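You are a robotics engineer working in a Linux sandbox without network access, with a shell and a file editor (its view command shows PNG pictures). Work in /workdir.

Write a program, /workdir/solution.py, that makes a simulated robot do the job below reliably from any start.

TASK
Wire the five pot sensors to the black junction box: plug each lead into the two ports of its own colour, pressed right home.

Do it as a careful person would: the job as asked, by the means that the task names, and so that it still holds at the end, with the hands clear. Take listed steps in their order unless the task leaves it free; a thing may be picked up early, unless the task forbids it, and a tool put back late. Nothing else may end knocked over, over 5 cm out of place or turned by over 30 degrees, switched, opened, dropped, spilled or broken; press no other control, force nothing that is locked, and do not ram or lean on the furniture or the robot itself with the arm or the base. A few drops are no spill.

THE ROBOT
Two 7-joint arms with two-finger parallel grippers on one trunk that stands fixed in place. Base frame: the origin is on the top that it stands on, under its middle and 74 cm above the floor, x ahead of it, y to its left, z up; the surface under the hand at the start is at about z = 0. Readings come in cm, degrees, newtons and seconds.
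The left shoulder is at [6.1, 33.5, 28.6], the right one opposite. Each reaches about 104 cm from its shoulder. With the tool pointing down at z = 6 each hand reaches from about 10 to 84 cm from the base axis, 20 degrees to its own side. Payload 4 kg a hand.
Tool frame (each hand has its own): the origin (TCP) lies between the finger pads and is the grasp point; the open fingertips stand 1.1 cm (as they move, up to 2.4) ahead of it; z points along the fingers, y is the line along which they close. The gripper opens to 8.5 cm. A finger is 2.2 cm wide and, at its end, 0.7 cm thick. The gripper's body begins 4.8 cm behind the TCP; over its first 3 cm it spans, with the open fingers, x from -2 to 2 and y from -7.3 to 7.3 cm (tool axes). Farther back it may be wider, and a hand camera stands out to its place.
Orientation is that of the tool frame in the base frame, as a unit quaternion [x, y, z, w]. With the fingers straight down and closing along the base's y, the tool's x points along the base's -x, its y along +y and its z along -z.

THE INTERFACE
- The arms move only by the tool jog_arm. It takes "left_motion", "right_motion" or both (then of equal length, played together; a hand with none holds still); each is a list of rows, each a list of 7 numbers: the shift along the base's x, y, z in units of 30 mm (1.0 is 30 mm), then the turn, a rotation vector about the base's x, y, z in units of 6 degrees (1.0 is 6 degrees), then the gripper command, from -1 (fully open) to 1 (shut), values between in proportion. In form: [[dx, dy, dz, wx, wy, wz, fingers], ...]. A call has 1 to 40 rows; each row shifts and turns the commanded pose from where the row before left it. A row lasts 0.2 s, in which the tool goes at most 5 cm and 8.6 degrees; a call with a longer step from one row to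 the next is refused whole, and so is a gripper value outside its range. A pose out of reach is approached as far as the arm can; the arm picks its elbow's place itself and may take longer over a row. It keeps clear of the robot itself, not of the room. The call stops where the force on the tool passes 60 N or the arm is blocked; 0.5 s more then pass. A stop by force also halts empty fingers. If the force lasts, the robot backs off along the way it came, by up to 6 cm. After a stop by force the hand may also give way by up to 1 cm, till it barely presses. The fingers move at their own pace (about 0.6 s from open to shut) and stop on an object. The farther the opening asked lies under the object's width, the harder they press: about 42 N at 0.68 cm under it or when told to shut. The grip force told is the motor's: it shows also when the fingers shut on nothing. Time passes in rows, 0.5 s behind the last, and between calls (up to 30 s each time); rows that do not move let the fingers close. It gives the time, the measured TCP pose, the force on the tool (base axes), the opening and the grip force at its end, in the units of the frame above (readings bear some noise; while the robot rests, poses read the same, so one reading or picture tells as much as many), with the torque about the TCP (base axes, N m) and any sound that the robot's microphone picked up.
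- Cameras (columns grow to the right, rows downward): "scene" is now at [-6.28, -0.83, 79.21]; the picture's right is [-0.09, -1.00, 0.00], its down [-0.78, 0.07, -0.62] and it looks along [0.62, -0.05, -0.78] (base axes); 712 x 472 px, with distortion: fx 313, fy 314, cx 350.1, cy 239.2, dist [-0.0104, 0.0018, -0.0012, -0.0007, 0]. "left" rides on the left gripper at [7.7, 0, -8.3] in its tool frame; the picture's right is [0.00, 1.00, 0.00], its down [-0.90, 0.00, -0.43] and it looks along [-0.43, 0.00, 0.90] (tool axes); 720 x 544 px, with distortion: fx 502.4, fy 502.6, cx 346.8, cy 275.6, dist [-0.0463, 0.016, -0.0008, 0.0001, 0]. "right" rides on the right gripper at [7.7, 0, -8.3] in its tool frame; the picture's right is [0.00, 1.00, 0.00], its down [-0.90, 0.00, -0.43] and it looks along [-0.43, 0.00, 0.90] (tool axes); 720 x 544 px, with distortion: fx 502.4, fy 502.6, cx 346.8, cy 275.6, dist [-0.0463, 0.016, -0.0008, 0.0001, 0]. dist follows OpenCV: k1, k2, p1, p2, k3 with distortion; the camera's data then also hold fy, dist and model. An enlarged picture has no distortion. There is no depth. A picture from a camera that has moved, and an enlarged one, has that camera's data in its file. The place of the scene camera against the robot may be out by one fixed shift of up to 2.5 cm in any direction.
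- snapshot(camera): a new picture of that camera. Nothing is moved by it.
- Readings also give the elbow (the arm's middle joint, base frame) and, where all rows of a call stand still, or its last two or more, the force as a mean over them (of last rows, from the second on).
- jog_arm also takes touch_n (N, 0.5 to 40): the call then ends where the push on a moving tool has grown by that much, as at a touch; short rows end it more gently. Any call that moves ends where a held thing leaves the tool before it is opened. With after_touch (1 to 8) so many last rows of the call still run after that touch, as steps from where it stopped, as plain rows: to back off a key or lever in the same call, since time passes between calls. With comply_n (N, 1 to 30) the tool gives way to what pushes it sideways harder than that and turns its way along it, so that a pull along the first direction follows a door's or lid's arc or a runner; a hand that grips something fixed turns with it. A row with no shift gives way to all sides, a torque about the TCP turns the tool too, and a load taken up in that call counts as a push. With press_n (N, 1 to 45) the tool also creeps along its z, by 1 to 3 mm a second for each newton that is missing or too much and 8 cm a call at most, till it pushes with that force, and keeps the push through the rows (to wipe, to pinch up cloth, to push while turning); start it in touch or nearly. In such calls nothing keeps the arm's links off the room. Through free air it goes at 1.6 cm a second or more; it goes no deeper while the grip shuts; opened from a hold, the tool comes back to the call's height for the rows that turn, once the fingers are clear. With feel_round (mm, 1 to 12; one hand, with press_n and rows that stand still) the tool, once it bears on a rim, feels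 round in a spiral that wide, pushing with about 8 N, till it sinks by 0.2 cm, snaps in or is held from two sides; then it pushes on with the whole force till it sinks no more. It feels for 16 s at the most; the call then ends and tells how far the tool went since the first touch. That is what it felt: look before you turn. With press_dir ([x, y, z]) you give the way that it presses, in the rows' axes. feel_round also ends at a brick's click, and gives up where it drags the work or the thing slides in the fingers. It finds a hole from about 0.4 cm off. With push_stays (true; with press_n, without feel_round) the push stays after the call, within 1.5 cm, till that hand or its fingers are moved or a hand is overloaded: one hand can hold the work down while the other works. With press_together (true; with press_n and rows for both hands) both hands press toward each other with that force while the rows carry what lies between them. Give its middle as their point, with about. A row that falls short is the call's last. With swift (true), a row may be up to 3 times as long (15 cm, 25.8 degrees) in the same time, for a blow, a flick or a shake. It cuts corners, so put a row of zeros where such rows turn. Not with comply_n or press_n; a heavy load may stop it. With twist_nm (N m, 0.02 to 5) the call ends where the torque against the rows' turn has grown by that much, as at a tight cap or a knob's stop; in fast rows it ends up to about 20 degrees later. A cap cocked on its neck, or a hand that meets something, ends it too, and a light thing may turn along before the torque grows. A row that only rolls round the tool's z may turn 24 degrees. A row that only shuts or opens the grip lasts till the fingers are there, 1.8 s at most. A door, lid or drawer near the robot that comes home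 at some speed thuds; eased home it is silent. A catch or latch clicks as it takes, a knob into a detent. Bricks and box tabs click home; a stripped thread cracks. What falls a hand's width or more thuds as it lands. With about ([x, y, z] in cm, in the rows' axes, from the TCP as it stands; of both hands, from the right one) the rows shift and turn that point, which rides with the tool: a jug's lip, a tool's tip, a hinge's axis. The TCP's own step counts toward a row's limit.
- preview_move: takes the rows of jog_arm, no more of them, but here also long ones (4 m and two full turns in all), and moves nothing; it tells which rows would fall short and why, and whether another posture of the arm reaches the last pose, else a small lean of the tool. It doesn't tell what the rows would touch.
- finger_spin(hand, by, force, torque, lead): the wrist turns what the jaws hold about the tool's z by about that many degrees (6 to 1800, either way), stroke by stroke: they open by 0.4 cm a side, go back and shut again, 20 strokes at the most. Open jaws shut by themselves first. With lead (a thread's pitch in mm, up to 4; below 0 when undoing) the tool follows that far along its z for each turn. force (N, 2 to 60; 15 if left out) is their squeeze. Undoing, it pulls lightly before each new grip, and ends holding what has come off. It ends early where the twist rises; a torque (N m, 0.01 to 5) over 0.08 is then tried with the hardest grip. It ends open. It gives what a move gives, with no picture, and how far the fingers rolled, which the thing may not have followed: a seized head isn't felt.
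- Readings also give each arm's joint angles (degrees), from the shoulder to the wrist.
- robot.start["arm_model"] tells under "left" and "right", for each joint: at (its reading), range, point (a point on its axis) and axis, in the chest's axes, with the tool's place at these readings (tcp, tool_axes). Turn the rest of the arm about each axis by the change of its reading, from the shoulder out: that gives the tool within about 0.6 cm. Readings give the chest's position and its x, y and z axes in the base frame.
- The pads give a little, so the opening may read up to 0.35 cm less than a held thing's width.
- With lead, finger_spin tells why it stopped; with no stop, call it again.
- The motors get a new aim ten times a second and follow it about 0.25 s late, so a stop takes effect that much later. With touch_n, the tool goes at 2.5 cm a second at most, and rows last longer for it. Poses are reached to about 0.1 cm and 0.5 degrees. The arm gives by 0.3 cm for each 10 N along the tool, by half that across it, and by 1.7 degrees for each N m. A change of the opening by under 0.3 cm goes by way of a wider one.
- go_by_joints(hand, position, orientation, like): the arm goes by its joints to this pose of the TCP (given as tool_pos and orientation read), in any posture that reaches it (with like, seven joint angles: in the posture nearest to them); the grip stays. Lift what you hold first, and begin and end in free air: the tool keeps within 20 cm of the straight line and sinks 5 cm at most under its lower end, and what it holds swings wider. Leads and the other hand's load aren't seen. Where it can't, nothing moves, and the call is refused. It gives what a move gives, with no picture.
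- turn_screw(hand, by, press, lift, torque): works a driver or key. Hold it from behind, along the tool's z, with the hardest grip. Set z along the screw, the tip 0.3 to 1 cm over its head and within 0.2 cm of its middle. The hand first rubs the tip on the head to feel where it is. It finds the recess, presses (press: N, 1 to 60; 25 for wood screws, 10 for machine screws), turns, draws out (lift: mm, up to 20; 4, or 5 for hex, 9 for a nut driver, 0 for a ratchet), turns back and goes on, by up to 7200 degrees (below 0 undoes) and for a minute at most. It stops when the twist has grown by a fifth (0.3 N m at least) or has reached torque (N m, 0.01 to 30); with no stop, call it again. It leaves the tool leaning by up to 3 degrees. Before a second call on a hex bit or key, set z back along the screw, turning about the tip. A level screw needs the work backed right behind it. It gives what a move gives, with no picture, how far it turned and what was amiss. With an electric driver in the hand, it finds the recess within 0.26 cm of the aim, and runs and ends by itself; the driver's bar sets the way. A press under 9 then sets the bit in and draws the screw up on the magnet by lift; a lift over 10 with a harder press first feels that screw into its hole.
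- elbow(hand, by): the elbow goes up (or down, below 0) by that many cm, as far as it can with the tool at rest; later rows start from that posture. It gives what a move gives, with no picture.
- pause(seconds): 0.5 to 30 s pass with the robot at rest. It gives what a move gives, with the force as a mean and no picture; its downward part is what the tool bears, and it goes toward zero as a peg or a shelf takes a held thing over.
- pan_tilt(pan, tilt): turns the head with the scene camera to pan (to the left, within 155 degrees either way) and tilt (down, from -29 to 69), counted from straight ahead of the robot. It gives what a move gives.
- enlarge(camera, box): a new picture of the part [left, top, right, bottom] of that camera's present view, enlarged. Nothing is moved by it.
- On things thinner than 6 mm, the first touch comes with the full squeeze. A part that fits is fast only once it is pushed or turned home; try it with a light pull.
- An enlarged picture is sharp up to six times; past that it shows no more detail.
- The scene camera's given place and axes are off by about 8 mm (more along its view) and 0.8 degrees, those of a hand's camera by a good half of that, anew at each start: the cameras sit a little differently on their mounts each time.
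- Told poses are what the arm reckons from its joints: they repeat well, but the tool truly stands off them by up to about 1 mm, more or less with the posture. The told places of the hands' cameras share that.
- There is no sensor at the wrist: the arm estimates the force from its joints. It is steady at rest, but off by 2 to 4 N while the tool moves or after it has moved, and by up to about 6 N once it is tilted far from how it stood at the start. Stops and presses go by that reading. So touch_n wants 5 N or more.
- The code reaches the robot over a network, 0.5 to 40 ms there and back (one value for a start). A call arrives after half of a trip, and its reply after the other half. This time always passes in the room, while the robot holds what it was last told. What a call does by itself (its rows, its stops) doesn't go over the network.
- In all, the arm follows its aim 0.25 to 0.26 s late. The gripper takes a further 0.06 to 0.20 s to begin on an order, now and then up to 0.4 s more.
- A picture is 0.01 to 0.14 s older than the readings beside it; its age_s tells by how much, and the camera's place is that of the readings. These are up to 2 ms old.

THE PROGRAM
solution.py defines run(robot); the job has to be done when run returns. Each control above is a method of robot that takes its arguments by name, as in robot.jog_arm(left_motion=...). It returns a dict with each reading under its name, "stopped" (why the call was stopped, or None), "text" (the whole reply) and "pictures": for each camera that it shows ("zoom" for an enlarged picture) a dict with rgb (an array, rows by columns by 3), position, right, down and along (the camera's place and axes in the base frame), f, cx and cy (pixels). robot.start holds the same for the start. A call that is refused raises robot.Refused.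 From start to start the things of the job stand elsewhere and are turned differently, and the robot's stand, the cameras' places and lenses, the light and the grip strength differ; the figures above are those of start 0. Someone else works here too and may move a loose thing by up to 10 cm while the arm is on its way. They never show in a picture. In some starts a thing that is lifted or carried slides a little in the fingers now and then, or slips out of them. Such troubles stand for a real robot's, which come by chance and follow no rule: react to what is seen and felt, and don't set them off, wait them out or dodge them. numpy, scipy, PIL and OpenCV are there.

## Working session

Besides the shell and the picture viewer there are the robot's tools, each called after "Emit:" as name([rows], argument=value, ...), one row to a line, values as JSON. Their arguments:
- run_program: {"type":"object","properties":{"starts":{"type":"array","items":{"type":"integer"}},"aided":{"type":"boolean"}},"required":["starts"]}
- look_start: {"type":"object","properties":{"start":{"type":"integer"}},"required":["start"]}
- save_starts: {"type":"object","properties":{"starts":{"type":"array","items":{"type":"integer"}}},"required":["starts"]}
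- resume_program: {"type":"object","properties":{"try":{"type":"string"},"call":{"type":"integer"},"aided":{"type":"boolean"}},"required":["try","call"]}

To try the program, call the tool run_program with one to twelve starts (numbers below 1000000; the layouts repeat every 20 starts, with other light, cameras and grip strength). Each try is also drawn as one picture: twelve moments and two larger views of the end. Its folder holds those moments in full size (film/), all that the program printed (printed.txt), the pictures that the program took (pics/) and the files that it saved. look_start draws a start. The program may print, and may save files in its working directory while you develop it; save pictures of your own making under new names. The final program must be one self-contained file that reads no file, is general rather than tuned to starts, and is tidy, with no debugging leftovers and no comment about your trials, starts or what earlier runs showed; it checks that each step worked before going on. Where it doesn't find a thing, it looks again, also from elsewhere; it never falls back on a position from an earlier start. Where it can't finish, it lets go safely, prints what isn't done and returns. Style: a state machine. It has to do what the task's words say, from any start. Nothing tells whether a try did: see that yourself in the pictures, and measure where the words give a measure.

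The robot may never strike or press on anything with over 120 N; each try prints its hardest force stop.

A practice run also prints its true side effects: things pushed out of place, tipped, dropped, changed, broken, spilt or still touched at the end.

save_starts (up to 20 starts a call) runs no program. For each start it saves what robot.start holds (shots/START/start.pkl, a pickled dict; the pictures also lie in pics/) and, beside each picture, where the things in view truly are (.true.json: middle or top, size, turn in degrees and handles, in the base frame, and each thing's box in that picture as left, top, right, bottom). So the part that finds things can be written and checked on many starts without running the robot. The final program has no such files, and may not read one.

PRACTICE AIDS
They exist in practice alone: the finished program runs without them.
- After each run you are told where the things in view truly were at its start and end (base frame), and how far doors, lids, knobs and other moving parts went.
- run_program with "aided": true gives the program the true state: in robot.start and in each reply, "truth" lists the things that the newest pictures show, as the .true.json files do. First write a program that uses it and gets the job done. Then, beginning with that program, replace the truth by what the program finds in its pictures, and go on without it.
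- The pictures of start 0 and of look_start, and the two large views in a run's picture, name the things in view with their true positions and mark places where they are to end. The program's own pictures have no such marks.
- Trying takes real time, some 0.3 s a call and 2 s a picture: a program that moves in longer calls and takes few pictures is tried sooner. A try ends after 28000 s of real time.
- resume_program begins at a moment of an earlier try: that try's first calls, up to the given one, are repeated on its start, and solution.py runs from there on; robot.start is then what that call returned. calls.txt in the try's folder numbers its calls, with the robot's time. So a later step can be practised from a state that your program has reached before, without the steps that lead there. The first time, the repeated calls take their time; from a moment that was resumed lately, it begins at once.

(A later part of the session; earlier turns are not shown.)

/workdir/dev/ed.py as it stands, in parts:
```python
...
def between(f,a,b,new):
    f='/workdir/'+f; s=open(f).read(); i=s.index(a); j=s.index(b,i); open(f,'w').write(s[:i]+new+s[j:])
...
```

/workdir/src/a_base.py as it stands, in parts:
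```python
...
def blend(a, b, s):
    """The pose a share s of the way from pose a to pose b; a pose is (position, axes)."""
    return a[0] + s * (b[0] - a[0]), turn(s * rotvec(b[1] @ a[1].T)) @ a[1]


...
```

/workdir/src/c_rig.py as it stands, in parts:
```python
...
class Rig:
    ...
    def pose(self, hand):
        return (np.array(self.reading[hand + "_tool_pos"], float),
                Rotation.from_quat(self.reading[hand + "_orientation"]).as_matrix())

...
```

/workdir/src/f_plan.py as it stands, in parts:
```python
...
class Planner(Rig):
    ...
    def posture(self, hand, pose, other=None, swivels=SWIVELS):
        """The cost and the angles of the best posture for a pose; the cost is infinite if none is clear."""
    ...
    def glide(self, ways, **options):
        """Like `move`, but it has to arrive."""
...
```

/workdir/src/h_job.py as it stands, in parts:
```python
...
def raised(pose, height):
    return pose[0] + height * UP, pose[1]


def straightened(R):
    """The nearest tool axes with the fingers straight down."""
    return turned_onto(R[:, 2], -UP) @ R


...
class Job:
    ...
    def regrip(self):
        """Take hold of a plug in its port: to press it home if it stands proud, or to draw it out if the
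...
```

```bash
cd /workdir; cat src/a_base.py src/b_kin.py src/c_rig.py; cat dev/t6.py dev/wrap.py dev/s.sh dev/v.sh dev/ed.py
```

```text
from collections import Counter
from itertools import product
from typing import NamedTuple

import cv2
import numpy as np
from scipy import ndimage
from scipy.optimize import least_squares, linear_sum_assignment
from scipy.spatial.transform import Rotation

HANDS = ("left", "right")
OTHER = {"left": "right", "right": "left"}
SIDE = {"left": 1, "right": -1}
UP = np.array([0.0, 0.0, 1.0])


# --------------------------------------------------------------------------- geometry

def unit(v):
    v = np.asarray(v, float)
    return v / np.linalg.norm(v, axis=-1, keepdims=True)


def capped(v, length):
    return v * min(1.0, length / max(np.linalg.norm(v), 1e-9))


def turn(rotvec):
    return cv2.Rodrigues(np.asarray(rotvec, float))[0]


def rotvec(matrix):
    return Rotation.from_matrix(matrix).as_rotvec()


def heading(degrees):
    a = np.radians(degrees)
    return np.array([np.cos(a), np.sin(a), 0.0])


def bearing(v):
    return float(np.degrees(np.arctan2(v[1], v[0])))


def wrapped(degrees):
    return (degrees + 180.0) % 360.0 - 180.0


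def angle_between(a, b):
    return float(np.degrees(np.arccos(np.clip(unit(a) @ unit(b), -1, 1))))


def turned_onto(a, b):
    """The least turn that takes the direction a to b."""
    return turn(np.cross(a, b) / np.sinc(angle_between(a, b) / 180))


def slant(azimuth, tilt):
    """Tool axes: fingers `tilt` degrees off the vertical toward `azimuth`, camera underneath."""
    h, t = heading(azimuth), np.radians(tilt)
    z = h * np.sin(t) - UP * np.cos(t)
    x = -h * np.cos(t) - UP * np.sin(t)
    return np.column_stack([x, np.cross(z, x), z])


def blend(a, b, s):
    """The pose a share s of the way from pose a to pose b; a pose is (position, axes)."""
    return a[0] + s * (b[0] - a[0]), turn(s * rotvec(b[1] @ a[1].T)) @ a[1]


def crossing(starts, ends):
    """The point nearest to the lines through these pairs of points."""
    across = [np.eye(3) - np.outer(d, d) for d in unit(np.subtract(ends, starts))]
    return np.linalg.solve(sum(across), sum(a @ start for a, start in zip(across, starts)))


# --------------------------------------------------------------------------- arm model

class Kinematics:
    """One arm's joints: where they put the tool, and which postures reach a pose."""

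    def __init__(self, start, hand):
        model = start["arm_model"][hand]
        chest = np.array(start["chest position"])
        self.zero = np.radians(model["at"])
        self.low, self.high = np.radians(model["range"]).T
        self.points = np.array(model["point"]) + chest
        self.axes = unit(model["axis"])
        self.tcp = np.array(model["tcp"]) + chest
        self.tool = Rotation.from_matrix(np.array(model["tool_axes"]).T).as_matrix()

    def chain(self, q):
        """Tool position, tool axes, joint points and joint axes at the angles q."""
        R, t, points, axes = np.eye(3), np.zeros(3), [], []
        for point, axis, angle in zip(self.points, self.axes, q - self.zero):
            points.append(R @ point + t)
            axes.append(R @ axis)
            R = R @ turn(axis * angle)
            t = points[-1] - R @ point
        return R @ self.tcp + t, R @ self.tool, np.array(points), np.array(axes)

    def _error(self, q, pose):
        p, R, points, axes = self.chain(q)
        error = np.r_[(pose[0] - p) / 100, cv2.Rodrigues(pose[1] @ R.T)[0].ravel()]
        return error, np.vstack([np.cross(axes, p - points).T / 100, axes.T]), points, axes

    def step_to(self, q, pose):
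        """The posture after the least joint motion to a nearby pose, as jog_arm moves."""
        for _ in range(6):
            error, J, _, _ = self._error(q, pose)
            if np.linalg.norm(error) < 1e-3:
                return q
            q = q + J.T @ np.linalg.solve(J @ J.T + 1e-5 * np.eye(6), error)
        return None

    def margin(self, q):
        """Degrees left to the nearest joint limit."""
        return float(np.degrees(np.minimum(q - self.low, self.high - q).min()))

    def posture(self, pose, swivel=0.0):
        """Joint angles for a pose with the elbow up, or swung to the left by `swivel` degrees."""
        shoulder = self.points[1]
        upper, fore = np.linalg.norm(self.points[3] - shoulder), np.linalg.norm(self.points[5] - self.points[3])
        wrist = pose[0] - pose[1][:, 2] * np.linalg.norm(self.tcp - self.points[5])
        span = np.linalg.norm(wrist - shoulder)
        if not abs(upper - fore) + 5 < span < upper + fore - 0.5:
            return None
        line = (wrist - shoulder) / span
        along = (upper ** 2 - fore ** 2 + span ** 2) / (2 * span)
        out = turn(-line * np.radians(swivel)) @ unit(UP - line * line[2])
        elbow = shoulder + along * line + np.sqrt(upper ** 2 - along ** 2) * out
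        side = np.cross(line, out)
        q = np.radians([0.0, 30.0, 0.0, 90.0, 0.0, 60.0, 0.0])
        q[0] = np.radians(bearing(line)) * np.sign(self.axes[0][2])
        _, R, _, axes = self.chain(q)
        q[6] += rotvec(pose[1] @ R.T) @ axes[6]
        for _ in range(60):
            error, J, points, axes = self._error(q, pose)
            error = np.r_[error, side @ (elbow - points[3]) / 100]
            if np.linalg.norm(error) < 1e-4:
                q = (q + np.pi) % (2 * np.pi) - np.pi
                return q if self.margin(q) > 0 else None
            J = np.vstack([J, np.r_[np.cross(axes[:3], points[3] - points[:3]) @ side / 100, np.zeros(4)]])
            dq = np.linalg.solve(J.T @ J + 1e-5 * np.eye(7), J.T @ error)
            q = q + dq * min(1.0, 0.4 / np.abs(dq).max())
        return None


# --------------------------------------------------------------------------- moving

def grip_for(width):
    return float(np.clip(1 - 2 * width / 8.5, -1, 1))


class Rig:
    """The robot with its latest readings."""

    def __init__(self, robot):
        self.robot = robot
        self.reading = robot.start
        self.arm = {h: Kinematics(robot.start, h) for h in HANDS}
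        self.grip = {h: 1.0 if robot.start[h + "_finger_force"] > 5 else grip_for(self.width(h)) for h in HANDS}

    def call(self, control, **arguments):
        reply = getattr(self.robot, control)(**arguments)
        if "left_tool_pos" in reply:
            self.reading = reply
        return reply

    def pose(self, hand):
        return (np.array(self.reading[hand + "_tool_pos"], float),
                Rotation.from_quat(self.reading[hand + "_orientation"]).as_matrix())

    def joints(self, hand):
        return np.radians(self.reading[hand + "_joint angles"])

    def width(self, hand):
        return self.reading[hand + "_width"]

    def force(self, hand):
        return np.array(self.reading[hand + "_wrist_force"], float)

    def _sampled(self, ways, speed, spin):
        """Each hand's way through its poses, cut into rows of equal number that start and end gently."""
        legs = {}
        for hand, poses in ways.items():
            poses = [self.pose(hand)] + list(poses)
            lengths = [max(np.linalg.norm(b[0] - a[0]) / speed,
                           np.degrees(np.linalg.norm(rotvec(b[1] @ a[1].T))) / spin, 1e-6)
                       for a, b in zip(poses, poses[1:])]
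            legs[hand] = poses, lengths
        count = max(len(lengths) for _, lengths in legs.values())
        seconds = np.max([np.pad(lengths, (0, count - len(lengths))) for _, lengths in legs.values()], axis=0)
        marks = np.r_[0, np.cumsum(seconds)]
        rows = int(np.ceil(marks[-1] / 0.2 * 1.3))
        pace = np.minimum(1, np.minimum(np.arange(rows) + 0.5, rows - 0.5 - np.arange(rows)) / max(0.22 * rows, 0.5))
        places = np.interp(np.cumsum(pace) / pace.sum() * marks[-1], marks, np.arange(count + 1))
        sampled = {}
        for hand, (poses, _) in legs.items():
            poses = poses + [poses[-1]] * (count + 2 - len(poses))
            sampled[hand] = [poses[0]] + [blend(poses[int(s)], poses[int(s) + 1], s % 1) for s in places]
        return sampled

    def move(self, ways, speed=22.0, spin=40.0, **options):
        """Take each hand through its poses; returns why it was stopped, or None."""
        rows = {}
        for hand, poses in self._sampled(ways, speed, spin).items():
            rows[hand] = [[*map(float, (b[0] - a[0]) / 3), *map(float, np.degrees(rotvec(b[1] @ a[1].T)) / 6),
                           self.grip[hand]] for a, b in zip(poses, poses[1:])]
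        for first in range(0, len(next(iter(rows.values()))), 40):
            reply = self.call("jog_arm", **{h + "_motion": r[first:first + 40] for h, r in rows.items()}, **options)
            if reply["stopped"]:
                return reply["stopped"]
        return None

    def stay(self, hand, rows=1, **options):
        return self.call("jog_arm", **{hand + "_motion": [[0.0] * 6 + [self.grip[hand]]] * rows}, **options)

    def set_fingers(self, hand, width):
        if self.grip[hand] != grip_for(width):
            self.grip[hand] = grip_for(width)
            self.stay(hand)

    def set_both_fingers(self, width):
        self.grip = {hand: grip_for(width) for hand in HANDS}
        self.call("jog_arm", **{hand + "_motion": [[0.0] * 6 + [self.grip[hand]]] for hand in HANDS})

    def go_by_joints(self, hand, pose, q):
        return self.call("go_by_joints", hand=hand, position=[float(v) for v in pose[0]],
                         orientation=[float(v) for v in Rotation.from_matrix(pose[1]).as_quat()],
                         like=[float(v) for v in np.degrees(q)])["stopped"]
# dry run of the whole job on the kinematic fake, vision replaced by truth
from fake import *
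import load
def dry(i,verbose=False):
    f=Fake(i,verbose); J=Job(f); g=J.rig; T=f.T
    b=named(T,'sensor bar')[0]; g.board=Board(*b['centre'][:2],b['yaw']-90)
    edges={0:-60,1:-68,2:-45,3:-58,4:-53,5:-53,6:-63,7:-53,8:-47,9:-58,10:-53,11:-68,12:-66,13:-63,14:-48,15:-58,16:-64,17:-58,18:-48,19:-48}
    g.wall=edges[i]-1
    B=g.board; J.eyes.snapshot=lambda c:None; J.eyes.note_discs=lambda *a:0; J.eyes.calibrate=lambda *a:B
    load.PortMap=lambda v:type('P',(),dict(best=lambda s:(B,1)))()
    g.travel("right", (np.array([36.0, -24, 28]), slant(-60, 0)))
    for h in HANDS:
        J.study_board(h); a,b=J.overviews(h)[:2]; g.travel(h,a); g.glide({h:[b]})
    t_survey=f.t
    J.names='red yellow green blue white green red white yellow blue'.split()
    J.stands={h:J.choose_stand(h) for h in HANDS}
    for c in TINTS:
        L=np.array(named(T,c+' lead')[0]['centre']); J.seen[c]=[]
        for t in named(T,c+' plug'):
            p=np.array(t['centre']); a=heading(t['yaw']+90)
            if abs(a@unit(p-L))<.8: a=unit((p-L)*[1,1,0])
            J.seen[c].append(Plug(p,a*np.sign(a@(p-L))))
    class S:
        def lying(s,w): return [p for p in J.seen[J.colour] if w(p.centre)]
        def clutter(s,p): return 0
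        def crowding(s,*a): return 0
        def free_length(s,p): return 30
    J.eyes.sight=lambda *a:S(); J.eyes.close_up=lambda *a:None
    J.holds_plug=lambda h:bool(g.grip[h]==1); J.line_up=lambda h:None; J.plug_lag=lambda *a:0.; J.track_board=lambda v:False; J.eyes.snapshot=lambda c:None
    sw=J.sweep_port; J.sweep_port=lambda *a:sw(*a)+1; f.pause=lambda **k:f._rep()
    def sp(t,good):
        spot,az=J.stands[t]; p,R=backed(pose_for(SLANT_GRIP,upright(spot),az),8); g.glide({t:[(p+6*heading(az+90*SIDE[t]),R)]})
        return upright(J.stands[t][0])
    J.standing_plug=sp; f.r['text']='snap'
    st=J.next_lead; worst={}
    while st:
        f.trace=[]; t0=f.t; both=all(J.held.values()); name=st.__name__
        if verbose and name not in('decide','next_lead'): print('==',J.colour,name)
        try: st=st()
        except Trouble as x: print(i,'TROUBLE',J.colour,name,x); break
        if verbose and name=='carry_to_port' and both:
            for q in f.trace[::3]:
                P={h:g.arm[h].chain(q[h])[0] for h in HANDS}; print('      ',P['left'].round(),P['right'].round(),round(np.linalg.norm(P['left']-P['right'])),'gap %.1f'%g.gaps('left',q['left'],g.balls('right',q['right']))[4])
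        for q in f.trace:
            P={h:g.arm[h].chain(q[h])[0] for h in HANDS}
            if both and all(J.held.values()): worst[('near',name)]=min(worst.get(('near',name),99),round(np.linalg.norm(P['left']-P['right'])))
            if both and all(J.held.values()): worst[('tether',name)]=max(worst.get(('tether',name),0),round(np.linalg.norm(P['left']-P['right'])))
            for h in HANDS:
                G=np.r_[g.gaps(h,q[h],g.balls(OTHER[h],q[OTHER[h]])),g.arm[h].margin(q[h])]
                for k,(nm,lim) in enumerate((('wall',2),('table',-.2),('board',-1.5),('trunk',1),('arms',2),('joint',6))):
                    if G[k]<lim: key=(J.colour,name,h if nm!='arms' else '',nm); worst[key]=min(worst.get(key,99),round(G[k],1))
    print(i,'t=%.0f/%.0f'%(t_survey,f.t),[(s[0][:2].tolist(),s[1]) for s in J.stands.values()],' '.join(':'.join(k)+'=%g'%v for k,v in worst.items()))
if __name__=='__main__':
    if len(sys.argv)>1: dry(int(sys.argv[1]),True)
    else:
        from multiprocessing import Pool
        Pool(2).map(dry,range(20),1)


import traceback, functools, base64, zlib
def _short(v):
    if isinstance(v,Plug): return f"Plug({v.centre},{v.axis})"
    if isinstance(v,(list,tuple)): return '['+', '.join(_short(x) for x in v)+']'
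    if callable(v): return v.__name__
    if isinstance(v,(float,np.floating)): return f"{v:.2f}"
    return str(v)
def _truths(J,c=None):
    t=truth(f"{c or J.colour} plug") or []
    return ' '.join(f"{p['centre']}t{p.get('tilt')}" for p in t)
def enc(v):
    if isinstance(v,Plug): return ('@P',v.centre,v.axis)
    if isinstance(v,Board): return ('@B',*v.origin[:2],v.yaw)
    if isinstance(v,Counter): return ('@C',{(k.__name__ if callable(k) else k):n for k,n in v.items()})
    if isinstance(v,dict): return {k:enc(x) for k,x in v.items()}
    if isinstance(v,list): return [enc(x) for x in v]
    if isinstance(v,set): return set(v)
    return v
def dec(v):
    if isinstance(v,tuple) and v and isinstance(v[0],str) and v[0][0]=='@':
        return Plug(*v[1:]) if v[0]=='@P' else Board(*v[1:]) if v[0]=='@B' else Counter(v[1])
    if isinstance(v,dict): return {k:dec(x) for k,x in v.items()}
    if isinstance(v,list): return [dec(x) for x in v]
    return v
STATES=[]
def _snap(J,name):
    STATES.append((len(LOG)+BASE,name,pickle.dumps(enc(dict(job={k:v for k,v in J.__dict__.items() if k not in('rig','eyes')},
      rig={k:v for k,v in J.rig.__dict__.items() if k not in('robot','reading','arm')},
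      eyes={k:v for k,v in J.eyes.__dict__.items() if k not in('rig','first','discs')})))))
def _traced(name,state):
    f=getattr(Job,name)
    @functools.wraps(f)
    def g(self,*a,**k):
        if state:
            if self.rig.reading.get('time',0)>CAP: raise RuntimeError('time cap')
            note(f"== {self.colour} {name} held={ {h:_short(p) for h,p in self.held.items() if p} }"); _snap(self,name)
        try: r=f(self,*a,**k)
        except Exception as x:
            note(f"** {name} raised {type(x).__name__}: {x}"); raise
        if not state:
            c=[x for x in a if isinstance(x,str) and x in TINTS]
            note(f"-- {name}{[x for x in a if isinstance(x,str)]} -> {_short(r)} TRUTH {_truths(self,*c)}")
        return r
    setattr(Job,name,g)
for _n in 'survey search pick_up hand_over lay_down carry_to_port push_in let_go regrip recover finish inspect set_down'.split():
    if hasattr(Job,_n): _traced(_n,True)
for _n in 'standing_plug line_up plug_lag sweep_port track_board rock tease'.split():
    if hasattr(Job,_n): _traced(_n,False)
_th=Job.let_go
def let_go(self):
    h=self.holders()[0]; note(f"-- tip {self.tip_height(h):.2f}"); return _th(self)
Job.let_go=let_go
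def _peek(rig):
    sc=View(rig.robot.start['pictures']['scene'],'scene',np.zeros(6))
    px=sc.project(np.array([rig.pose(h)[0]+[0,0,z] for h in HANDS for z in (-4,16)]))
    mid=(px.max(0)+px.min(0))/2; half=min(max(((px.max(0)-px.min(0))/2+25)/sc.size),0.49)*sc.size
    mid=np.clip(mid,half+1,sc.size-half-1)
    rig.call('enlarge',camera='scene',box=[int(v) for v in (*(mid-half),*(mid+half))])
_sw=Planner.swing
def swing(self,*a,**k):
    _sw(self,*a,**k); line=unit(self.pose('right')[0]-self.pose('left')[0])
    t=(self.force('left')@line-self.force('right')@line)/2
    if t>3: note(f"** TENSION {t:.1f}")
    if PEEK: _peek(self)
Planner.swing=swing
PEEK=False
LIMIT=None
RESUME=None
CAP=1050
import os,re,sys,warnings
warnings.simplefilter('ignore')
def print(*a):
    note('PRINT',*a)
    if str(a[0]).startswith(('All ten','Not pressed')): sys.stdout.write(str(a[0])[:90]+'\n')
START=int((re.findall(r'start(\d+)',os.getcwd()) or [-1])[-1]); note(os.getcwd(),START)
FIRST={}
_next=Job.next_lead
def next_lead(self):
    if LIMIT and len(self.seated)>=2*LIMIT: self.colour=None; return self.finish if self.inspections else self.inspect
    for c in FIRST.get(START,[]):
        if not all((c,h) in self.seated for h in HANDS) and self.troubles.get(c,0)<3: self.colour=c; self.missed=[]; self.teases=0; return self.decide
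    return _next(self)
Job.next_lead=next_lead
class _Proxy:
    def __init__(s,robot,start): s._r=robot; s.start=start
    def __getattr__(s,k): return getattr(s._r,k)
def run(robot):
    global BASE
    if RESUME:
        start,BASE,name,blob=pickle.loads(zlib.decompress(base64.b64decode(RESUME)))
        for p in start['pictures'].values(): p['rgb']=np.zeros(p['rgb'],np.uint8)
        now=robot.start; robot=_Proxy(robot,start); J=Job(robot); d=dec(pickle.loads(blob))
        J.__dict__.update(d['job']); J.rig.__dict__.update(d['rig']); J.eyes.__dict__.update(d['eyes']); J.failures.clear()
        if 'left_tool_pos' in now: J.rig.reading=now
        else: J.rig.reading=start['_reading']
        survey=J.survey
        def first(): J.survey=survey; return getattr(J,name)
        J.survey=first
    else: J=Job(robot)
    try: J.run()
    except Exception: note('** CRASH',traceback.format_exc()[-600:].replace('\n',' | ')); sys.stdout.write('crash\n')
    finally:
        dump(robot); b=J.rig.board; pickle.dump(STATES,open('states.pkl','wb'))
        pickle.dump(dict(mounts=J.eyes.mounts,white=J.eyes.white,board=b and (*b.origin[:2],b.yaw),wall=J.rig.wall,names=J.names,stands=J.stands,base=BASE),open('cal.pkl','wb'))
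#!/bin/bash
# s.sh RUNPREFIX : troubles only, per start
for d in /workdir/runs/$1*; do echo "${d##*/} $(grep -o ' t=[0-9.]*' $d/dbg.txt | tail -1) rocks=$(grep -c '^-- rock' $d/dbg.txt) sweeps=$(grep -c '^-- sweep' $d/dbg.txt) looks=$(grep -c '^-- standing' $d/dbg.txt) ho=$(grep -c '^== .* hand_over' $d/dbg.txt) | $(tail -1 $d/printed.txt | cut -c1-120)"
awk '/^#/{n=$1} /^== /{c=$2; s=$3; if(s~/search|regrip|set_down/) print "  ",n,c,s} /^\*\*|track_board.*True/{print "  ",n,c,$0} /leant|thud|heard: pop|out of reach/{sub(/jog_arm.*!!/,"");sub(/go_by.*!!/,"");print "  ",$0}' $d/dbg.txt | sed 's/raised Trouble//; s/the move was stopped: //; s/; the commanded.*//; s/TRUTH.*//' | cut -c1-${W:-130} | head -${N:-8}; done
#!/bin/bash
# v.sh RUN [from to] : events only, or all lines between two call numbers
f=$(ls -d /workdir/runs/$1)/dbg.txt
if [ -z "$2" ]; then awk '/^#/{n=$1} /^==|^\*\*|^--/{print n, $0} /heard|stopped/{sub(/jog_arm.*!!/,"");print}' $f | grep -v "changed by as much\|track_board.*None\|== .* \(let_go\|push_in\|carry_to_port\|lay_down\)" | sed 's/ held=.*//; s/TRUTH/T/; s/| stopped in row 3.*//; s/the .* tool went since the first touch://; s/  */ /g; s/, /,/g; s/ == / /; s/ -- / /'| tr -d "'" | cut -c1-${W:-190}
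else awk -v a=$2 -v b=$3 '/^#/{n=substr($1,2)+0} n>=a&&n<=b' $f | sed 's/ [0-9.]*s t=/ t=/; s/jog_arm/jog/; s/go_by_joints/gbj/; s/, /,/g' | cut -c1-${W:-230}; fi
def sub(f,a,b,n=1):
    f='/workdir/'+f; s=open(f).read(); assert s.count(a)>=1,(f,a); open(f,'w').write(s.replace(a,b) if n==0 else s.replace(a,b,n))
def between(f,a,b,new):
    f='/workdir/'+f; s=open(f).read(); i=s.index(a); j=s.index(b,i); open(f,'w').write(s[:i]+new+s[j:])
H='src/h_job.py'
```

```bash
cd /workdir; cat src/d_view.py src/e_board.py src/g_eyes.py; cat dev/fake.py
```

```text
# --------------------------------------------------------------------------- pictures

class View:
    """A picture with its camera. `mount` is how far the camera truly sits off its told place."""

    def __init__(self, picture, camera, mount):
        self.picture, self.camera, self.mount = picture, camera, mount
        self.rgb = picture["rgb"]
        told = np.column_stack([picture[k] for k in ("right", "down", "along")])
        self.position = picture["position"] + told @ mount[:3]
        self.axes = told @ turn(mount[3:])
        self.focal = np.array([picture["f"], picture.get("fy", picture["f"])], float)
        self.centre = np.array([picture["cx"], picture["cy"]], float)
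        self.size = np.array(self.rgb.shape[1::-1])

    def mounted(self, mount):
        return View(self.picture, self.camera, mount)

    def project(self, points):
        local = (points - self.position) @ self.axes
        depth = np.maximum(local[..., 2], 1e-3)
        x, y = np.clip(local[..., 0] / depth, -4, 4), np.clip(local[..., 1] / depth, -4, 4)
        if self.picture.get("dist") is not None:
            k1, k2, p1, p2, k3 = self.picture["dist"]
            r2 = np.minimum(x * x + y * y, 2.5)
            gain = 1 + r2 * (k1 + r2 * (k2 + r2 * k3))
            x, y = (x * gain + 2 * p1 * x * y + p2 * (r2 + 2 * x * x),
                    y * gain + 2 * p2 * x * y + p1 * (r2 + 2 * y * y))
        return np.stack([x, y], -1) * self.focal + self.centre

    def on_level(self, pixel, z):
        """The point at height z that shows at a pixel; None above the horizon."""
        aim = np.array(pixel, float)
        for _ in range(3):
            ray = self.axes @ np.r_[(aim - self.centre) / self.focal, 1]
            aim += pixel - self.project(self.position + ray)
        return self.position + ray * (z - self.position[2]) / ray[2] if ray[2] < -0.1 else None

    def shows(self, points, border=1):
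        pixels = self.project(points)
        return np.all((pixels >= border) & (pixels <= self.size - 1 - border), axis=-1)

    def scale(self, point):
        """Pixels to a centimetre at that point."""
        return self.focal[0] / max((point - self.position) @ self.axes[:, 2], 1.0)

    def sample(self, points, layer=None):
        """The picture's colours, or a layer's values, where the points appear."""
        return pick_out(self.rgb.astype(np.float32) if layer is None else layer, self.project(points))


def pick_out(layer, pixels):
    flat = pixels.reshape(-1, 2).astype(np.float32)
    rows = np.pad(flat, ((0, -len(flat) % 512), (0, 0))).reshape(-1, 512, 2)
    values = cv2.remap(layer, rows, None, cv2.INTER_LINEAR, borderMode=cv2.BORDER_REPLICATE)
    return values.reshape(-1, *layer.shape[2:])[:len(flat)].reshape(pixels.shape[:-1] + layer.shape[2:])


def level_grid(low, high, step, z):
    """Points of a level plane, rows along x and columns along y."""
    x, y = np.meshgrid(np.arange(low[0], high[0], step), np.arange(low[1], high[1], step), indexing="ij")
    return np.stack([x, y, np.full_like(x, z)], -1)


def ring(count):
    a = np.arange(count) * 2 * np.pi / count
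    return np.stack([np.cos(a), np.sin(a), np.zeros(count)], -1)


def tint(rgb):
    """Colour without brightness: the three channels' logarithms less their mean."""
    logs = np.log(np.asarray(rgb, np.float32) + 8)
    return logs - logs.mean(-1, keepdims=True)


# --------------------------------------------------------------------------- the sensor board

PORTS = np.array([[-1.87, 6.49 * k, 4.0] for k in range(-2, 3)] + [[7.04, 4.66 * k, 3.8] for k in range(-2, 3)])
DISC_RADIUS = 1.385


class Board:
    """The board's place; its x runs from the pots to the junction box. Ports 0-4 are sensors', 5-9 the box's."""

    def __init__(self, x, y, yaw):
        self.origin, self.yaw = np.array([x, y, 0.0]), yaw
        self.axes = turn(UP * np.radians(yaw))
        self.ports = self.origin + PORTS @ self.axes.T

    def distance(self, points, height=5.5):
        """How far points are from the box that holds the board up to that height."""
        local = (points - self.origin) @ self.axes
        return np.linalg.norm(np.maximum(np.abs(local) - [11, 16.5, height], 0), axis=-1)


class PortMap:
    """How much each place at the ports' height looks like a bright disc on a dark ground. With `layers`,
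    one for each port, the disc must also have that port's colour."""
    STEP, BORDER = 0.25, 80

    def __init__(self, view, layers=None):
        self.grid = level_grid((15, -45), (85, 55), self.STEP, 3.9)
        shown = view.shows(self.grid).astype(np.float32)
        radius = np.hypot(*np.mgrid[-9:10, -9:10]) * self.STEP
        disc, ground = (radius > 0.5) & (radius < 1.15), (radius > 1.6) & (radius < 2.05)
        spots = cv2.filter2D(np.log(view.sample(self.grid).max(-1) + 8) * shown, -1,
                             disc / disc.sum() - ground / ground.sum())
        shares = [cv2.filter2D(view.sample(self.grid, layer) * shown, -1, disc / disc.sum()) for layer in layers or []]
        self.maps = [np.pad(np.clip(spots, -0.3, 0.6) * share, self.BORDER) for share in shares or [1] * len(PORTS)]

    def _cells(self, points):
        return np.rint(points[:, :2] / self.STEP).astype(int) + self.BORDER

    def match(self, board):
        return np.mean([spots[i, j] for spots, (i, j) in zip(self.maps, self._cells(board.ports - self.grid[0, 0]))])

    def best(self):
        """The board's place that matches best, and the strength of the match."""
        rows, columns = self.grid.shape[:2]
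        best = (None, -1.0)
        for yaw in np.arange(-90, 90, 1.5):
            cells = self._cells(Board(0, 0, yaw).ports)
            match = sum(spots[i:i + rows, j:j + columns] for spots, (i, j) in zip(self.maps, cells)) / len(PORTS)
            if match.max() > best[1]:
                best = (Board(*self.grid.reshape(-1, 3)[match.argmax(), :2], yaw), float(match.max()))
        return best


def disc_centre(view, guess, slack, least=0.7):
    """The middle of the coloured disc within `slack` of a guess; None unless the `least` share of its rim shows."""
    spokes = ring(48)
    if not view.shows(guess + 1.5 * spokes).all():
        return None
    bright = view.rgb.max(2).astype(np.float32)
    for reach in (slack, 0.3):
        radii = np.arange(max(DISC_RADIUS - reach - 0.1, 0.3), DISC_RADIUS + reach + 0.1, 0.02)
        profile = view.sample(guess + spokes[:, None] * radii[:, None], bright)
        fall = profile[:, :-6] - profile[:, 6:]
        near = np.abs(np.arange(fall.shape[1]) - fall.argmax(1)[:, None]) < 8
        weight = np.maximum(fall - 0.5 * fall.max(1, keepdims=True), 0) * near + 1e-9
        rim = spokes[:, :2] * (weight @ radii[3:-3] / weight.sum(1))[:, None]
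        fit = least_squares(lambda c: np.linalg.norm(rim - c[:2], axis=1) - c[2], [0, 0, DISC_RADIUS],
                            loss="cauchy", f_scale=0.04)
        guess = guess + [fit.x[0], fit.x[1], 0]
    on_rim = (np.abs(fit.fun) < 0.07) & (fall.max(1) > 4)
    return guess if on_rim.mean() > least and abs(fit.x[2] - DISC_RADIUS) < 0.12 else None


def right_edge(view):
    """The y at which the wooden top ends on the right, where the wall stands."""
    grid = level_grid((15, -95), (68, -36), 0.25, 0.0)
    colour = tint(view.sample(grid))
    warmth = np.where(view.shows(grid), colour[..., 0] - colour[..., 2], np.nan)
    warmth = np.nanpercentile(np.vstack([warmth, np.zeros(warmth.shape[1])]), 87, axis=0)
    rise = np.convolve(warmth, np.r_[np.ones(12), -np.ones(12)] / 12, "valid")
    return grid[0, 12 + rise.argmax(), 1], rise.max()


# --------------------------------------------------------------------------- looking

class Eyes:
    """The cameras, with what is known of how they sit on their mounts."""

    def __init__(self, rig):
        self.rig = rig
        self.mounts = {camera: np.zeros(6) for camera in (*HANDS, "scene")}
        self.first = {camera: View(picture, camera, np.zeros(6))
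                      for camera, picture in rig.robot.start["pictures"].items()}
        self.discs, self.white, self.in_tool = [], {}, {}
        for hand in HANDS:
            p, R = rig.pose(hand)
            self.in_tool[hand] = R.T @ (self.first[hand].position - p), R.T @ self.first[hand].axes

    def snapshot(self, camera):
        return View(self.rig.call("snapshot", camera=camera)["pictures"][camera], camera, self.mounts[camera])

    def expected(self, hand, pose):
        """The hand's camera as it stands at that pose of the tool."""
        offset, axes = self.in_tool[hand]
        right, down, along = (pose[1] @ axes).T
        return View(dict(self.first[hand].picture, position=pose[0] + pose[1] @ offset,
                         right=right, down=down, along=along), hand, self.mounts[hand])

    def close_up(self, hand, point, radius):
        """An enlarged picture of what lies within `radius` of a point."""
        view = self.expected(hand, self.rig.pose(hand))
        half = min(radius * view.scale(point) / view.size[1], 0.49) * view.size
        middle = np.clip(view.project(point), half + 1, view.size - half - 1)
        box = [int(v) for v in (*(middle - half), *(middle + half))]
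        return View(self.rig.call("enlarge", camera=hand, box=box)["pictures"]["zoom"], hand, self.mounts[hand])

    def aimed(self, hand, axes, point, distance):
        """The pose with these axes in which the point shows, clear of the fingers, at that distance."""
        offset, camera = self.in_tool[hand]
        return point - axes @ (offset + distance * camera @ unit([0, -0.12, 1])), axes

    def sight(self, view, colour):
        return Sight(view.mounted(self.mounts[view.camera]), colour, self.white[view.camera])

    def note_discs(self, view, board):
        """Keep where the ports' discs show in a view, and their tints."""
        for i, port in enumerate(board.ports):
            centre = disc_centre(view, port, 0.7)
            if centre is not None:
                hue = np.median(tint(view.sample(centre + ring(24))), axis=0)
                self.discs.append((view, i, view.project(centre), hue))

    def calibrate(self, hand, board):
        """Fit the cameras' mounts and the board's place to the discs noted so far; returns the board."""
        if sum(view.camera == hand for view, *_ in self.discs) < 14:
            raise Trouble(f"too few ports show in the {hand} hand's pictures")

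        def misfit(x):
            ports, mounts = Board(*x[:3]).ports, dict(zip(HANDS, (x[3:9], x[9:])))
            views = {view: view.mounted(mounts[view.camera]) for view in {view for view, *_ in self.discs}}
            gaps = [views[view].project(ports[i]) - pixel for view, i, pixel, _ in self.discs]
            return np.r_[np.ravel(gaps), x[3:] * np.tile([1, 1, 1, 60, 60, 60], 2)]

        start = np.r_[board.origin[:2], board.yaw, self.mounts["left"], self.mounts["right"]]
        fit = least_squares(misfit, start, loss="soft_l1", x_scale="jac")
        if np.median(np.abs(fit.fun)) > 2.5:
            raise Trouble("the pictures of the board disagree")
        self.mounts.update(left=fit.x[3:9], right=fit.x[9:])
        return Board(*fit.x[:3])

    def name_ports(self):
        """Each port's colour; the white discs also give each camera's white."""
        boldest = [max((hue for _, i, _, hue in self.discs if i == port), key=np.linalg.norm, default=None)
                   for port in range(len(PORTS))]
        if any(hue is None for hue in boldest):
            raise Trouble("a port was not seen")
        names = []
        for row in (np.array(boldest[:5]), np.array(boldest[5:])):
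            hues = row - min(row, key=np.linalg.norm)
            misfit = np.linalg.norm(hues[:, None] - 0.8 * np.array(list(TINTS.values())), axis=-1)
            names += [list(TINTS)[k] for k in linear_sum_assignment(misfit)[1]]
        for hand in HANDS:
            whites = [hue for view, i, _, hue in self.discs if view.camera == hand and names[i] == "white"]
            if not whites:
                raise Trouble(f"the {hand} camera saw no white port")
            self.white[hand] = np.median(whites, axis=0).astype(np.float32)
        return names
from load import *
class Fake:
    """kinematic stand-in for the robot"""
    class Refused(Exception): pass
    def __init__(s,i,verbose=True):
        s.start,s.T=shot(i); s.r=dict(s.start); s.k={h:Kinematics(s.start,h) for h in HANDS}; s.q={h:np.radians(s.start[h+'_joint angles']) for h in HANDS}; s.t=0; s.v=verbose; s.trace=[]
    def _rep(s):
        for h in HANDS:
            p,R,pts,_=s.k[h].chain(s.q[h]); s.r[h+'_tool_pos']=p; s.r[h+'_orientation']=Rotation.from_matrix(R).as_quat(); s.r[h+'_joint angles']=np.degrees(s.q[h]); s.r[h+'_elbow']=pts[3]
        s.r['stopped']=None; s.r['time']=s.t; return dict(s.r)
    def go_by_joints(s,hand,position,orientation,like):
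        d=np.abs(np.array(like)-np.degrees(s.q[hand])).max(); s.t+=d/20+.5; s.q[hand]=np.radians(like); r=s._rep()
        if s.v: print('  joints',hand,np.round(position),np.round(like),'%.0f deg'%d,'elbow',np.round(r[hand+'_elbow']))
        return r
    def jog_arm(s,left_motion=None,right_motion=None,**k):
        rows={h:m for h,m in (('left',left_motion),('right',right_motion)) if m}; P={h:s.k[h].chain(s.q[h])[:2] for h in rows}
        for i in range(len(next(iter(rows.values())))):
            for h,m in rows.items():
                p,R=P[h]; P[h]=p+3*np.array(m[i][:3]),turn(np.radians(6*np.array(m[i][3:6])))@R
                q=s.k[h].step_to(s.q[h],P[h])
                if q is None: print('  !!! OUT OF REACH',h,P[h][0])
                else: s.q[h]=q
            s.trace.append(dict(s.q)); s.t+=.2
        s.t+=.5; r=s._rep()
        if s.v:
            for h in rows: print('  jog',h,np.round(P[h][0]),np.round(np.degrees(s.q[h])),'elbow',np.round(r[h+'_elbow']))
        return r
```

```bash
cd /workdir; cat src/e_plug.py; cat dev/dbg.py
```

```text
# --------------------------------------------------------------------------- plugs in pictures

TINTS = {"red": (0.90, -0.40, -0.50), "yellow": (0.82, 0.70, -1.52), "green": (-0.47, 0.74, -0.27),
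         "blue": (-0.76, -0.10, 0.86), "white": (0.0, 0.0, 0.0)}
WOOD_TINT = np.float32([0.24, 0.04, -0.28])
BODY_RADIUS, BOOT_RADIUS, BODY_END, PIN_END, CABLE_WIDTH = 0.73, 0.45, 1.3, 2.3, 0.4


class Plug(NamedTuple):
    """The middle of a plug's body, and the direction in which its pin points."""
    centre: np.ndarray
    axis: np.ndarray

    @property
    def tip(self):
        return self.centre + PIN_END * self.axis

    def carried(self, pose):
        return Plug(pose[0] + pose[1] @ self.centre, pose[1] @ self.axis)

    def seen_from(self, pose):
        return Plug(pose[1].T @ (self.centre - pose[0]), pose[1].T @ self.axis)


def ramp(values, low, high):
    return np.clip((values - low) / (high - low), 0, 1).astype(np.float32)


class Sight:
    """A view sorted into what has one lead's colour and what is as black as a plug's boot."""

    def __init__(self, view, colour, white):
        self.view, self.colour, self.white = view, colour, white
        self.rgb = cv2.GaussianBlur(view.rgb.astype(np.float32), (0, 0), 0.7)
        hue, bright = tint(self.rgb) - white, self.rgb.max(2)
        level = np.percentile(bright[::8, ::8], 70)
        self.black = 1 - ramp(bright / level, 0.3, 0.55)
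        self.wood = 1 - ramp(np.linalg.norm(hue - WOOD_TINT, axis=2), 0.14, 0.22)
        if colour == "white":
            self.coloured = (1 - ramp(np.linalg.norm(hue, axis=2), 0.10, 0.26)) * ramp(bright / level, 0.4, 0.8)
        else:
            strength = np.linalg.norm(TINTS[colour])
            along = hue @ unit(TINTS[colour])
            across = np.sqrt(np.maximum((hue ** 2).sum(2) - along ** 2, 0))
            if colour == "green":  # light off the table turns it olive
                across = np.maximum(across - 0.4, 0)
            self.coloured = ramp((along - 1.5 * across) / strength ** 2, 0.16, 0.36)

    def add_dull(self):
        """A plug that stands is lit by the table, which dulls its colour, but it stays unlike the wood round it."""
        small = cv2.resize(self.view.rgb, None, fx=0.25, fy=0.25, interpolation=cv2.INTER_AREA)
        ground = cv2.resize(cv2.medianBlur(small, 61), tuple(self.view.size)).astype(np.float32)
        rgb = cv2.GaussianBlur(self.rgb, (0, 0), 1.2)
        hue, wood = tint(rgb) - self.white, tint(ground) - self.white
        if self.colour == "white":
            shade = np.minimum(np.abs(np.log((rgb.max(2) + 1) / (ground.max(2) + 1))), 0.3)
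            dull = ramp((wood - hue) @ unit(WOOD_TINT) + 0.12 * shade, 0.04, 0.08) * (1 - self.black)
        else:
            aim = unit(TINTS[self.colour])
            dull = ramp(hue @ aim - np.maximum(wood @ aim, 0), 0.15, 0.28) * (hue @ aim > 0.7 * np.linalg.norm(hue, axis=2))
            self.black *= 1 - dull
        self.coloured = np.maximum(self.coloured, dull)

    def likeness(self, centres, axes):
        """How much the picture looks like a plug at each of these places: about 1 where it is one."""
        side = unit(np.cross(axes, centres - self.view.position))

        def mean(layer, along, across):
            s, w = np.array([(s, w) for s in along for w in across]).T[:, :, None]
            return self.view.sample(centres[:, None] + s * axes[:, None] + w * side[:, None], layer).mean(1)

        return (0.7 * mean(self.coloured, (-1.05, -0.5, 0, 0.5, 1.05), (-0.5, 0, 0.5))
                - 0.3 * mean(self.coloured, (-1, 0, 1), (-1.05, 1.05))
                - 0.2 * mean(self.coloured, (1.85, -1.9), (-0.55, 0.55))
                + 0.3 * mean(self.black, (-1.75, -2.0), (-0.1, 0.1))
                + 0.1 * mean(self.coloured, (-2.7, -3.0), (0,)))

    def blobs(self, z):
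        """Points at height z behind those patches of the colour that are thick enough and lie amid wood."""
        depth = cv2.distanceTransform((self.coloured > 0.5).astype(np.uint8), cv2.DIST_L2, 5)
        rows, columns = np.nonzero((depth > 2) & (depth >= ndimage.maximum_filter(depth, 9)))
        order = np.argsort(-depth[rows, columns])[:400]
        points = []
        for row, column in zip(rows[order], columns[order]):
            point = self.view.on_level(np.array([column, row]), z)
            if (point is not None and 0.33 < depth[row, column] / self.view.scale(point) < 1.6
                    and all(np.linalg.norm(point - other) > 1.0 for other in points)
                    and self.view.sample(point + 2.6 * ring(24), self.wood).mean() > 0.4):
                points.append(point)
        return points

    def best_near(self, point, axes, offsets):
        centres = np.repeat(point + offsets, len(axes), axis=0)
        axes = np.tile(axes, (len(offsets), 1))
        likeness = self.likeness(centres, axes)
        return float(likeness.max()), Plug(centres[likeness.argmax()], axes[likeness.argmax()])

    def plugs(self, z, axes, wanted, least=0.8):
        """Plugs with their middles at height z and their pins along one of the axes, the likeliest first."""
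        offsets = level_grid((-0.75, -0.75), (0.8, 0.8), 0.25, 0).reshape(-1, 3)
        found = [self.best_near(point, axes, offsets) for point in self.blobs(z) if wanted(point)]
        plugs = []
        for likeness, plug in sorted(found, key=lambda option: -option[0]):
            if (likeness > least and self.view.shows(plug.centre + np.outer([-2.6, 2.6], plug.axis)).all()
                    and all(np.linalg.norm(plug.centre - other.centre) > 1.3 for other in plugs)):
                plugs.append(plug)
        return plugs

    def lying(self, wanted):
        fits = [fit_plug(self, plug, lying_flat) for plug in self.plugs(0.7, ring(36), wanted)]
        return [plug for plug, share in fits if share > 0.45][:2]

    def standing(self, spot):
        """The likeliest plug that stands on its pin near the spot, or None."""
        self.add_dull()
        axes = unit(level_grid((-0.45, -0.45), (0.5, 0.5), 0.15, -1).reshape(-1, 3))
        for plug in self.plugs(PIN_END, axes, lambda point: np.linalg.norm(point - spot) < 12, 0.65)[:1]:
            return fit_plug(self, plug, lambda p: [p.tip[2] / 0.05, *p.axis[:2] / 0.3])[0]
        return None

    def lag(self, plug):
        """How far behind that place along its axis a plug shows, by the foot of its black boot; None if it does not."""
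        side = unit(np.cross(plug.axis, plug.centre - self.view.position))
        lags = np.arange(-1.6, 2.0, 0.02)
        foot = plug.centre - np.outer(BODY_END + lags, plug.axis) + BOOT_RADIUS * np.cross(plug.axis, side)
        strip = foot[:, None] + np.outer((-0.12, 0, 0.12), side)
        bright = np.log(self.view.sample(strip, self.rgb).max(-1) + 8).mean(1)
        coloured = self.view.sample(strip, self.coloured).mean(1)
        places = np.arange(45, len(lags) - 25)
        step = np.array([bright[i - 8:i].mean() - (bright[i + 1:i + 9].mean() + bright[i + 1:i + 25].mean()) / 2
                         for i in places])
        body = np.array([coloured[i - 45:i - 2].mean() for i in places])
        best = np.argmax(step * body)
        return float(lags[places[best]]) if step[best] > 0.4 and body[best] > 0.5 else None

    def crowding(self, plug, along, across):
        """How much of the table is covered on both sides of a lying plug, within these two ranges."""
        side = np.cross(plug.axis, UP)
        patch = [plug.centre + s * plug.axis + sign * w * side
                 for s in np.linspace(*along, 13) for w in np.linspace(*across, 9) for sign in (-1, 1)]
        return float(2 * self.view.sample(np.array(patch), np.clip(1 - self.wood - self.black, 0, 1)).mean())

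    def clutter(self, plug):
        """How much else lies where the fingers come down beside a lying plug, or across the plug itself."""
        back = plug.centre + np.outer(np.linspace(-1.1, 1.1, 13), plug.axis) + 0.5 * UP
        return self.crowding(plug, (-1.2, 1.2), (1.1, 2.3)) + 1 - float(self.view.sample(back, self.coloured).mean())

    def free_length(self, plug):
        """How far a lying plug's cable runs before anything lies across it."""
        parts = cv2.connectedComponents((self.coloured > 0.5).astype(np.uint8))[1]
        stub = plug.centre - 3.0 * plug.axis - 0.3 * UP + 0.4 * ring(16)
        columns, rows = np.clip(self.view.project(stub), 0, self.view.size - 1).astype(int).T
        found = parts[rows, columns]
        if not found.any():
            return 0.0
        area = np.sum(parts == np.bincount(found[found > 0]).argmax()) / self.view.scale(plug.centre) ** 2
        return float(area / CABLE_WIDTH)

    def edges(self, plug, reach):
        """Points of the plug's outline, the outline's normals in the picture, and where the edge shows."""
        points, outward, on_boot = outline(plug, self.view.position)
        pixels = self.view.project(points)
        normals = unit(self.view.project(points + 0.05 * outward) - pixels)
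        scale = self.view.scale(plug.centre)
        steps = np.linspace(-1, 1, 61) * (reach + 0.12) * scale
        where = pixels[:, None] + steps[:, None] * normals[:, None]
        profile = np.where(on_boot[:, None], pick_out(self.black, where), pick_out(self.coloured, where))
        width = max(int(round(0.12 * scale / (steps[1] - steps[0]))), 2)
        fall = ndimage.correlate1d(profile, np.r_[np.ones(width), 0, -np.ones(width)] / width, mode="nearest")
        peak = (fall * (1 - 0.3 * np.abs(steps / steps[-1]))).argmax(1)
        clear = (fall[np.arange(len(peak)), peak] > 0.3) & self.view.shows(points)
        fine = steps[peak, None] + np.linspace(-1, 1, 17) * max(0.07 * scale, 3)
        change = (np.diff(pick_out(self.rgb, pixels[:, None] + fine[..., None] * normals[:, None]), axis=1) ** 2).sum(2)
        along = ((fine[:, 1:] + fine[:, :-1]) / 2 * change).sum(1) / (change.sum(1) + 1e-9)
        return points[clear], normals[clear], (pixels + along[:, None] * normals)[clear], len(points)


def outline(plug, eye):
    """Points on a plug's outline as seen from `eye`, their outward directions, and which lie on the boot."""
    ray = plug.centre - eye
    side = unit(np.cross(plug.axis, ray))
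    away = np.cross(side, plug.axis)
    marks = [(s * plug.axis + w * BODY_RADIUS * side, w * side, 0) for s in np.linspace(-1.1, 1.1, 9) for w in (-1, 1)]
    for rim in (BODY_END * plug.axis, -BODY_END * plug.axis):
        faces_camera = (ray + rim) @ rim < 0
        for angle in np.radians((-60, -50, -42, 42, 50, 60) if faces_camera else np.arange(-54, 55, 12)):
            out = np.sin(angle) * side + np.cos(angle) * away * (1 if faces_camera else -1)
            normal = np.cross(np.cross(plug.axis, out), ray)
            marks.append((rim + (BODY_RADIUS - 0.04) * out, unit(normal * np.sign(normal @ rim)), 0))
    marks += [(s * plug.axis + w * (0.645 + 0.15 * s) * side, w * side, 1)
              for s in (-1.75, -1.9, -2.05, -2.2) for w in (-1, 1)]
    offsets, outward, on_boot = map(np.array, zip(*marks))
    return plug.centre + offsets, outward, on_boot


def fit_plug(sight, plug, prior):
    """Fit a plug's outline to a sight. `prior` gives further misfits, in standard deviations.
    Returns the plug and the share of its outline that the sight bears out."""
    for reach in (0.45, 0.25, 0.12):
        points, normals, seen, count = sight.edges(plug, reach)
        square = np.linalg.svd(plug.axis[None])[2][1:]

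        def moved(x):
            R = turn(x[3:] @ square)
            return Plug(plug.centre + x[:3], R @ plug.axis), R

        def gaps(x):
            new, R = moved(x)
            pixels = sight.view.project(new.centre + (points - plug.centre) @ R.T)
            return ((pixels - seen) * normals).sum(1) / sight.view.scale(plug.centre)

        def misfit(x):
            gap = gaps(x) / 0.04
            return np.r_[np.sign(gap) * np.sqrt(np.log1p(gap ** 2)), prior(moved(x)[0]), x / 3]

        x = least_squares(misfit, np.zeros(5), method="lm", max_nfev=120).x
        share = (np.abs(gaps(x)) < 0.09).sum() / count
        plug = moved(x)[0]
    return plug, share


def triangulate(places, plugs):
    """The plug that cameras at these places saw as these plugs; None if it cannot have stood still."""
    centres, axes = map(np.array, zip(*plugs))
    centre, rays = crossing(places, centres), unit(centres - places)
    if np.linalg.norm(np.cross(rays, centre - places), axis=1).max() > 0.25:
        return None
    normals = unit(np.cross(rays, axes))
    return Plug(centre, unit(np.linalg.solve(normals.T @ normals + 0.03 * np.eye(3), axes.mean(0))))


def lying_flat(plug):
    return [(plug.centre[2] - 0.7) / 0.05, plug.axis[2] / 0.03]


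import pickle, time
np.set_printoptions(precision=2, suppress=True, linewidth=170)
LOG=[]; BASE=0
def note(*a):
    with open('dbg.txt','a') as f: print(*a,file=f)
_call=Rig.call
def _logged(self,control,**k):
    t=time.time(); r=_call(self,control,**k); LOG.append((control,k,r))
    s=f"#{len(LOG)+BASE} {control} {time.time()-t:.1f}s"
    if 'left_tool_pos' in r:
        s+=f" t={r['time']}"
        for h in HANDS:
            if h+'_motion' in k or k.get('hand')==h:
                s+=f" {h[0].upper()}{r[h+'_tool_pos']} F{r[h+'_wrist_force']} w{r[h+'_width']}/{r[h+'_finger_force']} J{[round(v) for v in r[h+'_joint angles']]}"
        extra=[l for l in r['text'].split('\n') if not l.startswith(('time','left_','right_','chest','head pan','left joints','right joints','stops so'))]
        if extra: s+=' !! '+' | '.join(extra)
    note(s); return r
Rig.call=_logged
def dump(robot):
    for _,_,r in LOG:
        for p in r.get('pictures',{}).values():
            if 'rgb' in p: p['png']=cv2.imencode('.png',p['rgb'][:,:,::-1])[1].tobytes(); del p['rgb']
    pickle.dump((robot.start,LOG),open('log.pkl','wb'))
def truth(name):
    for _,_,r in LOG[::-1]:
        if r.get('truth'): return [t for t in r['truth'] if t['name']==name]
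```

```bash
cd /workdir/dev; python - <<'E'
from ed import *
between(H,'''        board, (p, R) = self.rig.board, self.rig.pose(hand)
        across''','''    def regrip(self)''','''        rig, (p, R) = self.rig, self.rig.pose(hand)
        across = ((p - rig.board.origin) @ rig.board.axes)[1]
        top = rig.board.origin + rig.board.axes @ [2.6, across / 2, 27]
        tops = [blend((top, straightened(R)), (top, R), s) for s in (0, 0.25, 0.5, 0.75)]
        top, R = next((pose for pose in tops if rig.posture(hand, raised(pose, 2), None, (0,))[0] < 3), tops[-1])
        rig.glide({hand: [(p + 0.45 * (top - p), R), (top, R)]}, speed=12)

''')
E
time python t6.py 2>&1 | awk '/OUT OF REACH/{n++; next} {print} END{print n, "oor"}' | cut -c1-330 | sed 's/near:[a-z_]*=[0-9]* //g; s/tether:[a-z_]*=3[0-4] *//g'
```

```text
0 t=55/687 [([31.0, -6.0], -105), ([31.0, 16.0], 40)] tether:push_in=28
2 t=63/673 [([31.0, -6.0], -105), ([31.0, 16.0], 40)] tether:push_in=28 yellow:let_go::arms=1.5 blue:let_go::arms=0.3
4 t=57/670 [([31.0, -6.0], -105), ([31.0, 16.0], 40)] tether:push_in=28 blue:pick_up:right:wall=1.2 blue:let_go::arms=1.6
6 t=53/678 [([31.0, -6.0], -105), ([31.0, 16.0], 40)] tether:push_in=28
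8 t=62/674 [([31.0, -6.0], -105), ([31.0, 10.0], 40)] tether:push_in=28 blue:pick_up:right:wall=1.1
10 t=58/670 [([31.0, -6.0], -105), ([31.0, 16.0], 40)] tether:push_in=28
12 t=56/708 [([31.0, -6.0], -105), ([31.0, 16.0], 40)] green:lay_down:right:trunk=-2.7 tether:push_in=28 yellow:lay_down:right:trunk=-2.7 blue:lay_down:right:trunk=-2.7
14 t=63/681 [([31.0, -6.0], -105), ([31.0, 16.0], 40)] tether:push_in=28
16 t=63/684 [([31.0, -6.0], -105), ([31.0, 16.0], 40)] tether:push_in=28 blue:pick_up:right:wall=1.5
18 t=63/678 [([31.0, -6.0], -105), ([31.0, 16.0], 40)] green:pick_up:right:joint=5.9 green:hand_over:right:joint=5.9 tether:push_in=28 blue:let_go::arms=1.6
19 t=63/677 [([31.0, -6.0], -105), ([31.0, 16.0], 40)] tether:push_in=28 yellow:let_go::arms=2 blue:let_go::arms=1.3
1 t=59/685 [([31.0, -6.0], -105), ([31.0, 16.0], 40)] tether:push_in=28
3 t=55/680 [([31.0, -6.0], -105), ([31.0, 16.0], 40)] tether:push_in=28 blue:pick_up:right:wall=2
5 t=60/683 [([31.0, -6.0], -105), ([31.0, 16.0], 40)] tether:push_in=28 blue:pick_up:right:wall=1
7 t=57/680 [([31.0, -6.0], -105), ([31.0, 16.0], 40)] tether:push_in=28
9 t=57/689 [([28.0, -6.0], -120), ([31.0, 16.0], 40)] green:pick_up:right:wall=1.6 tether:push_in=28
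11 t=56/688 [([28.0, -6.0], -120), ([31.0, 16.0], 40)] green:pick_up:right:joint=5.6 green:hand_over:right:joint=5.6 tether:push_in=28
13 t=63/678 [([31.0, -6.0], -105), ([31.0, 16.0], 40)] green:pick_up:right:wall=1.4 tether:push_in=28 blue:pick_up:right:wall=1.5
15 t=55/685 [([31.0, -6.0], -105), ([31.0, 16.0], 40)] tether:push_in=28
17 t=66/686 [([31.0, -6.0], -105), ([31.0, 16.0], 40)] tether:push_in=28 blue:pick_up:right:wall=1.4
 oor
real	0m52.542s
user	1m39.048s
sys	0m0.225s
```

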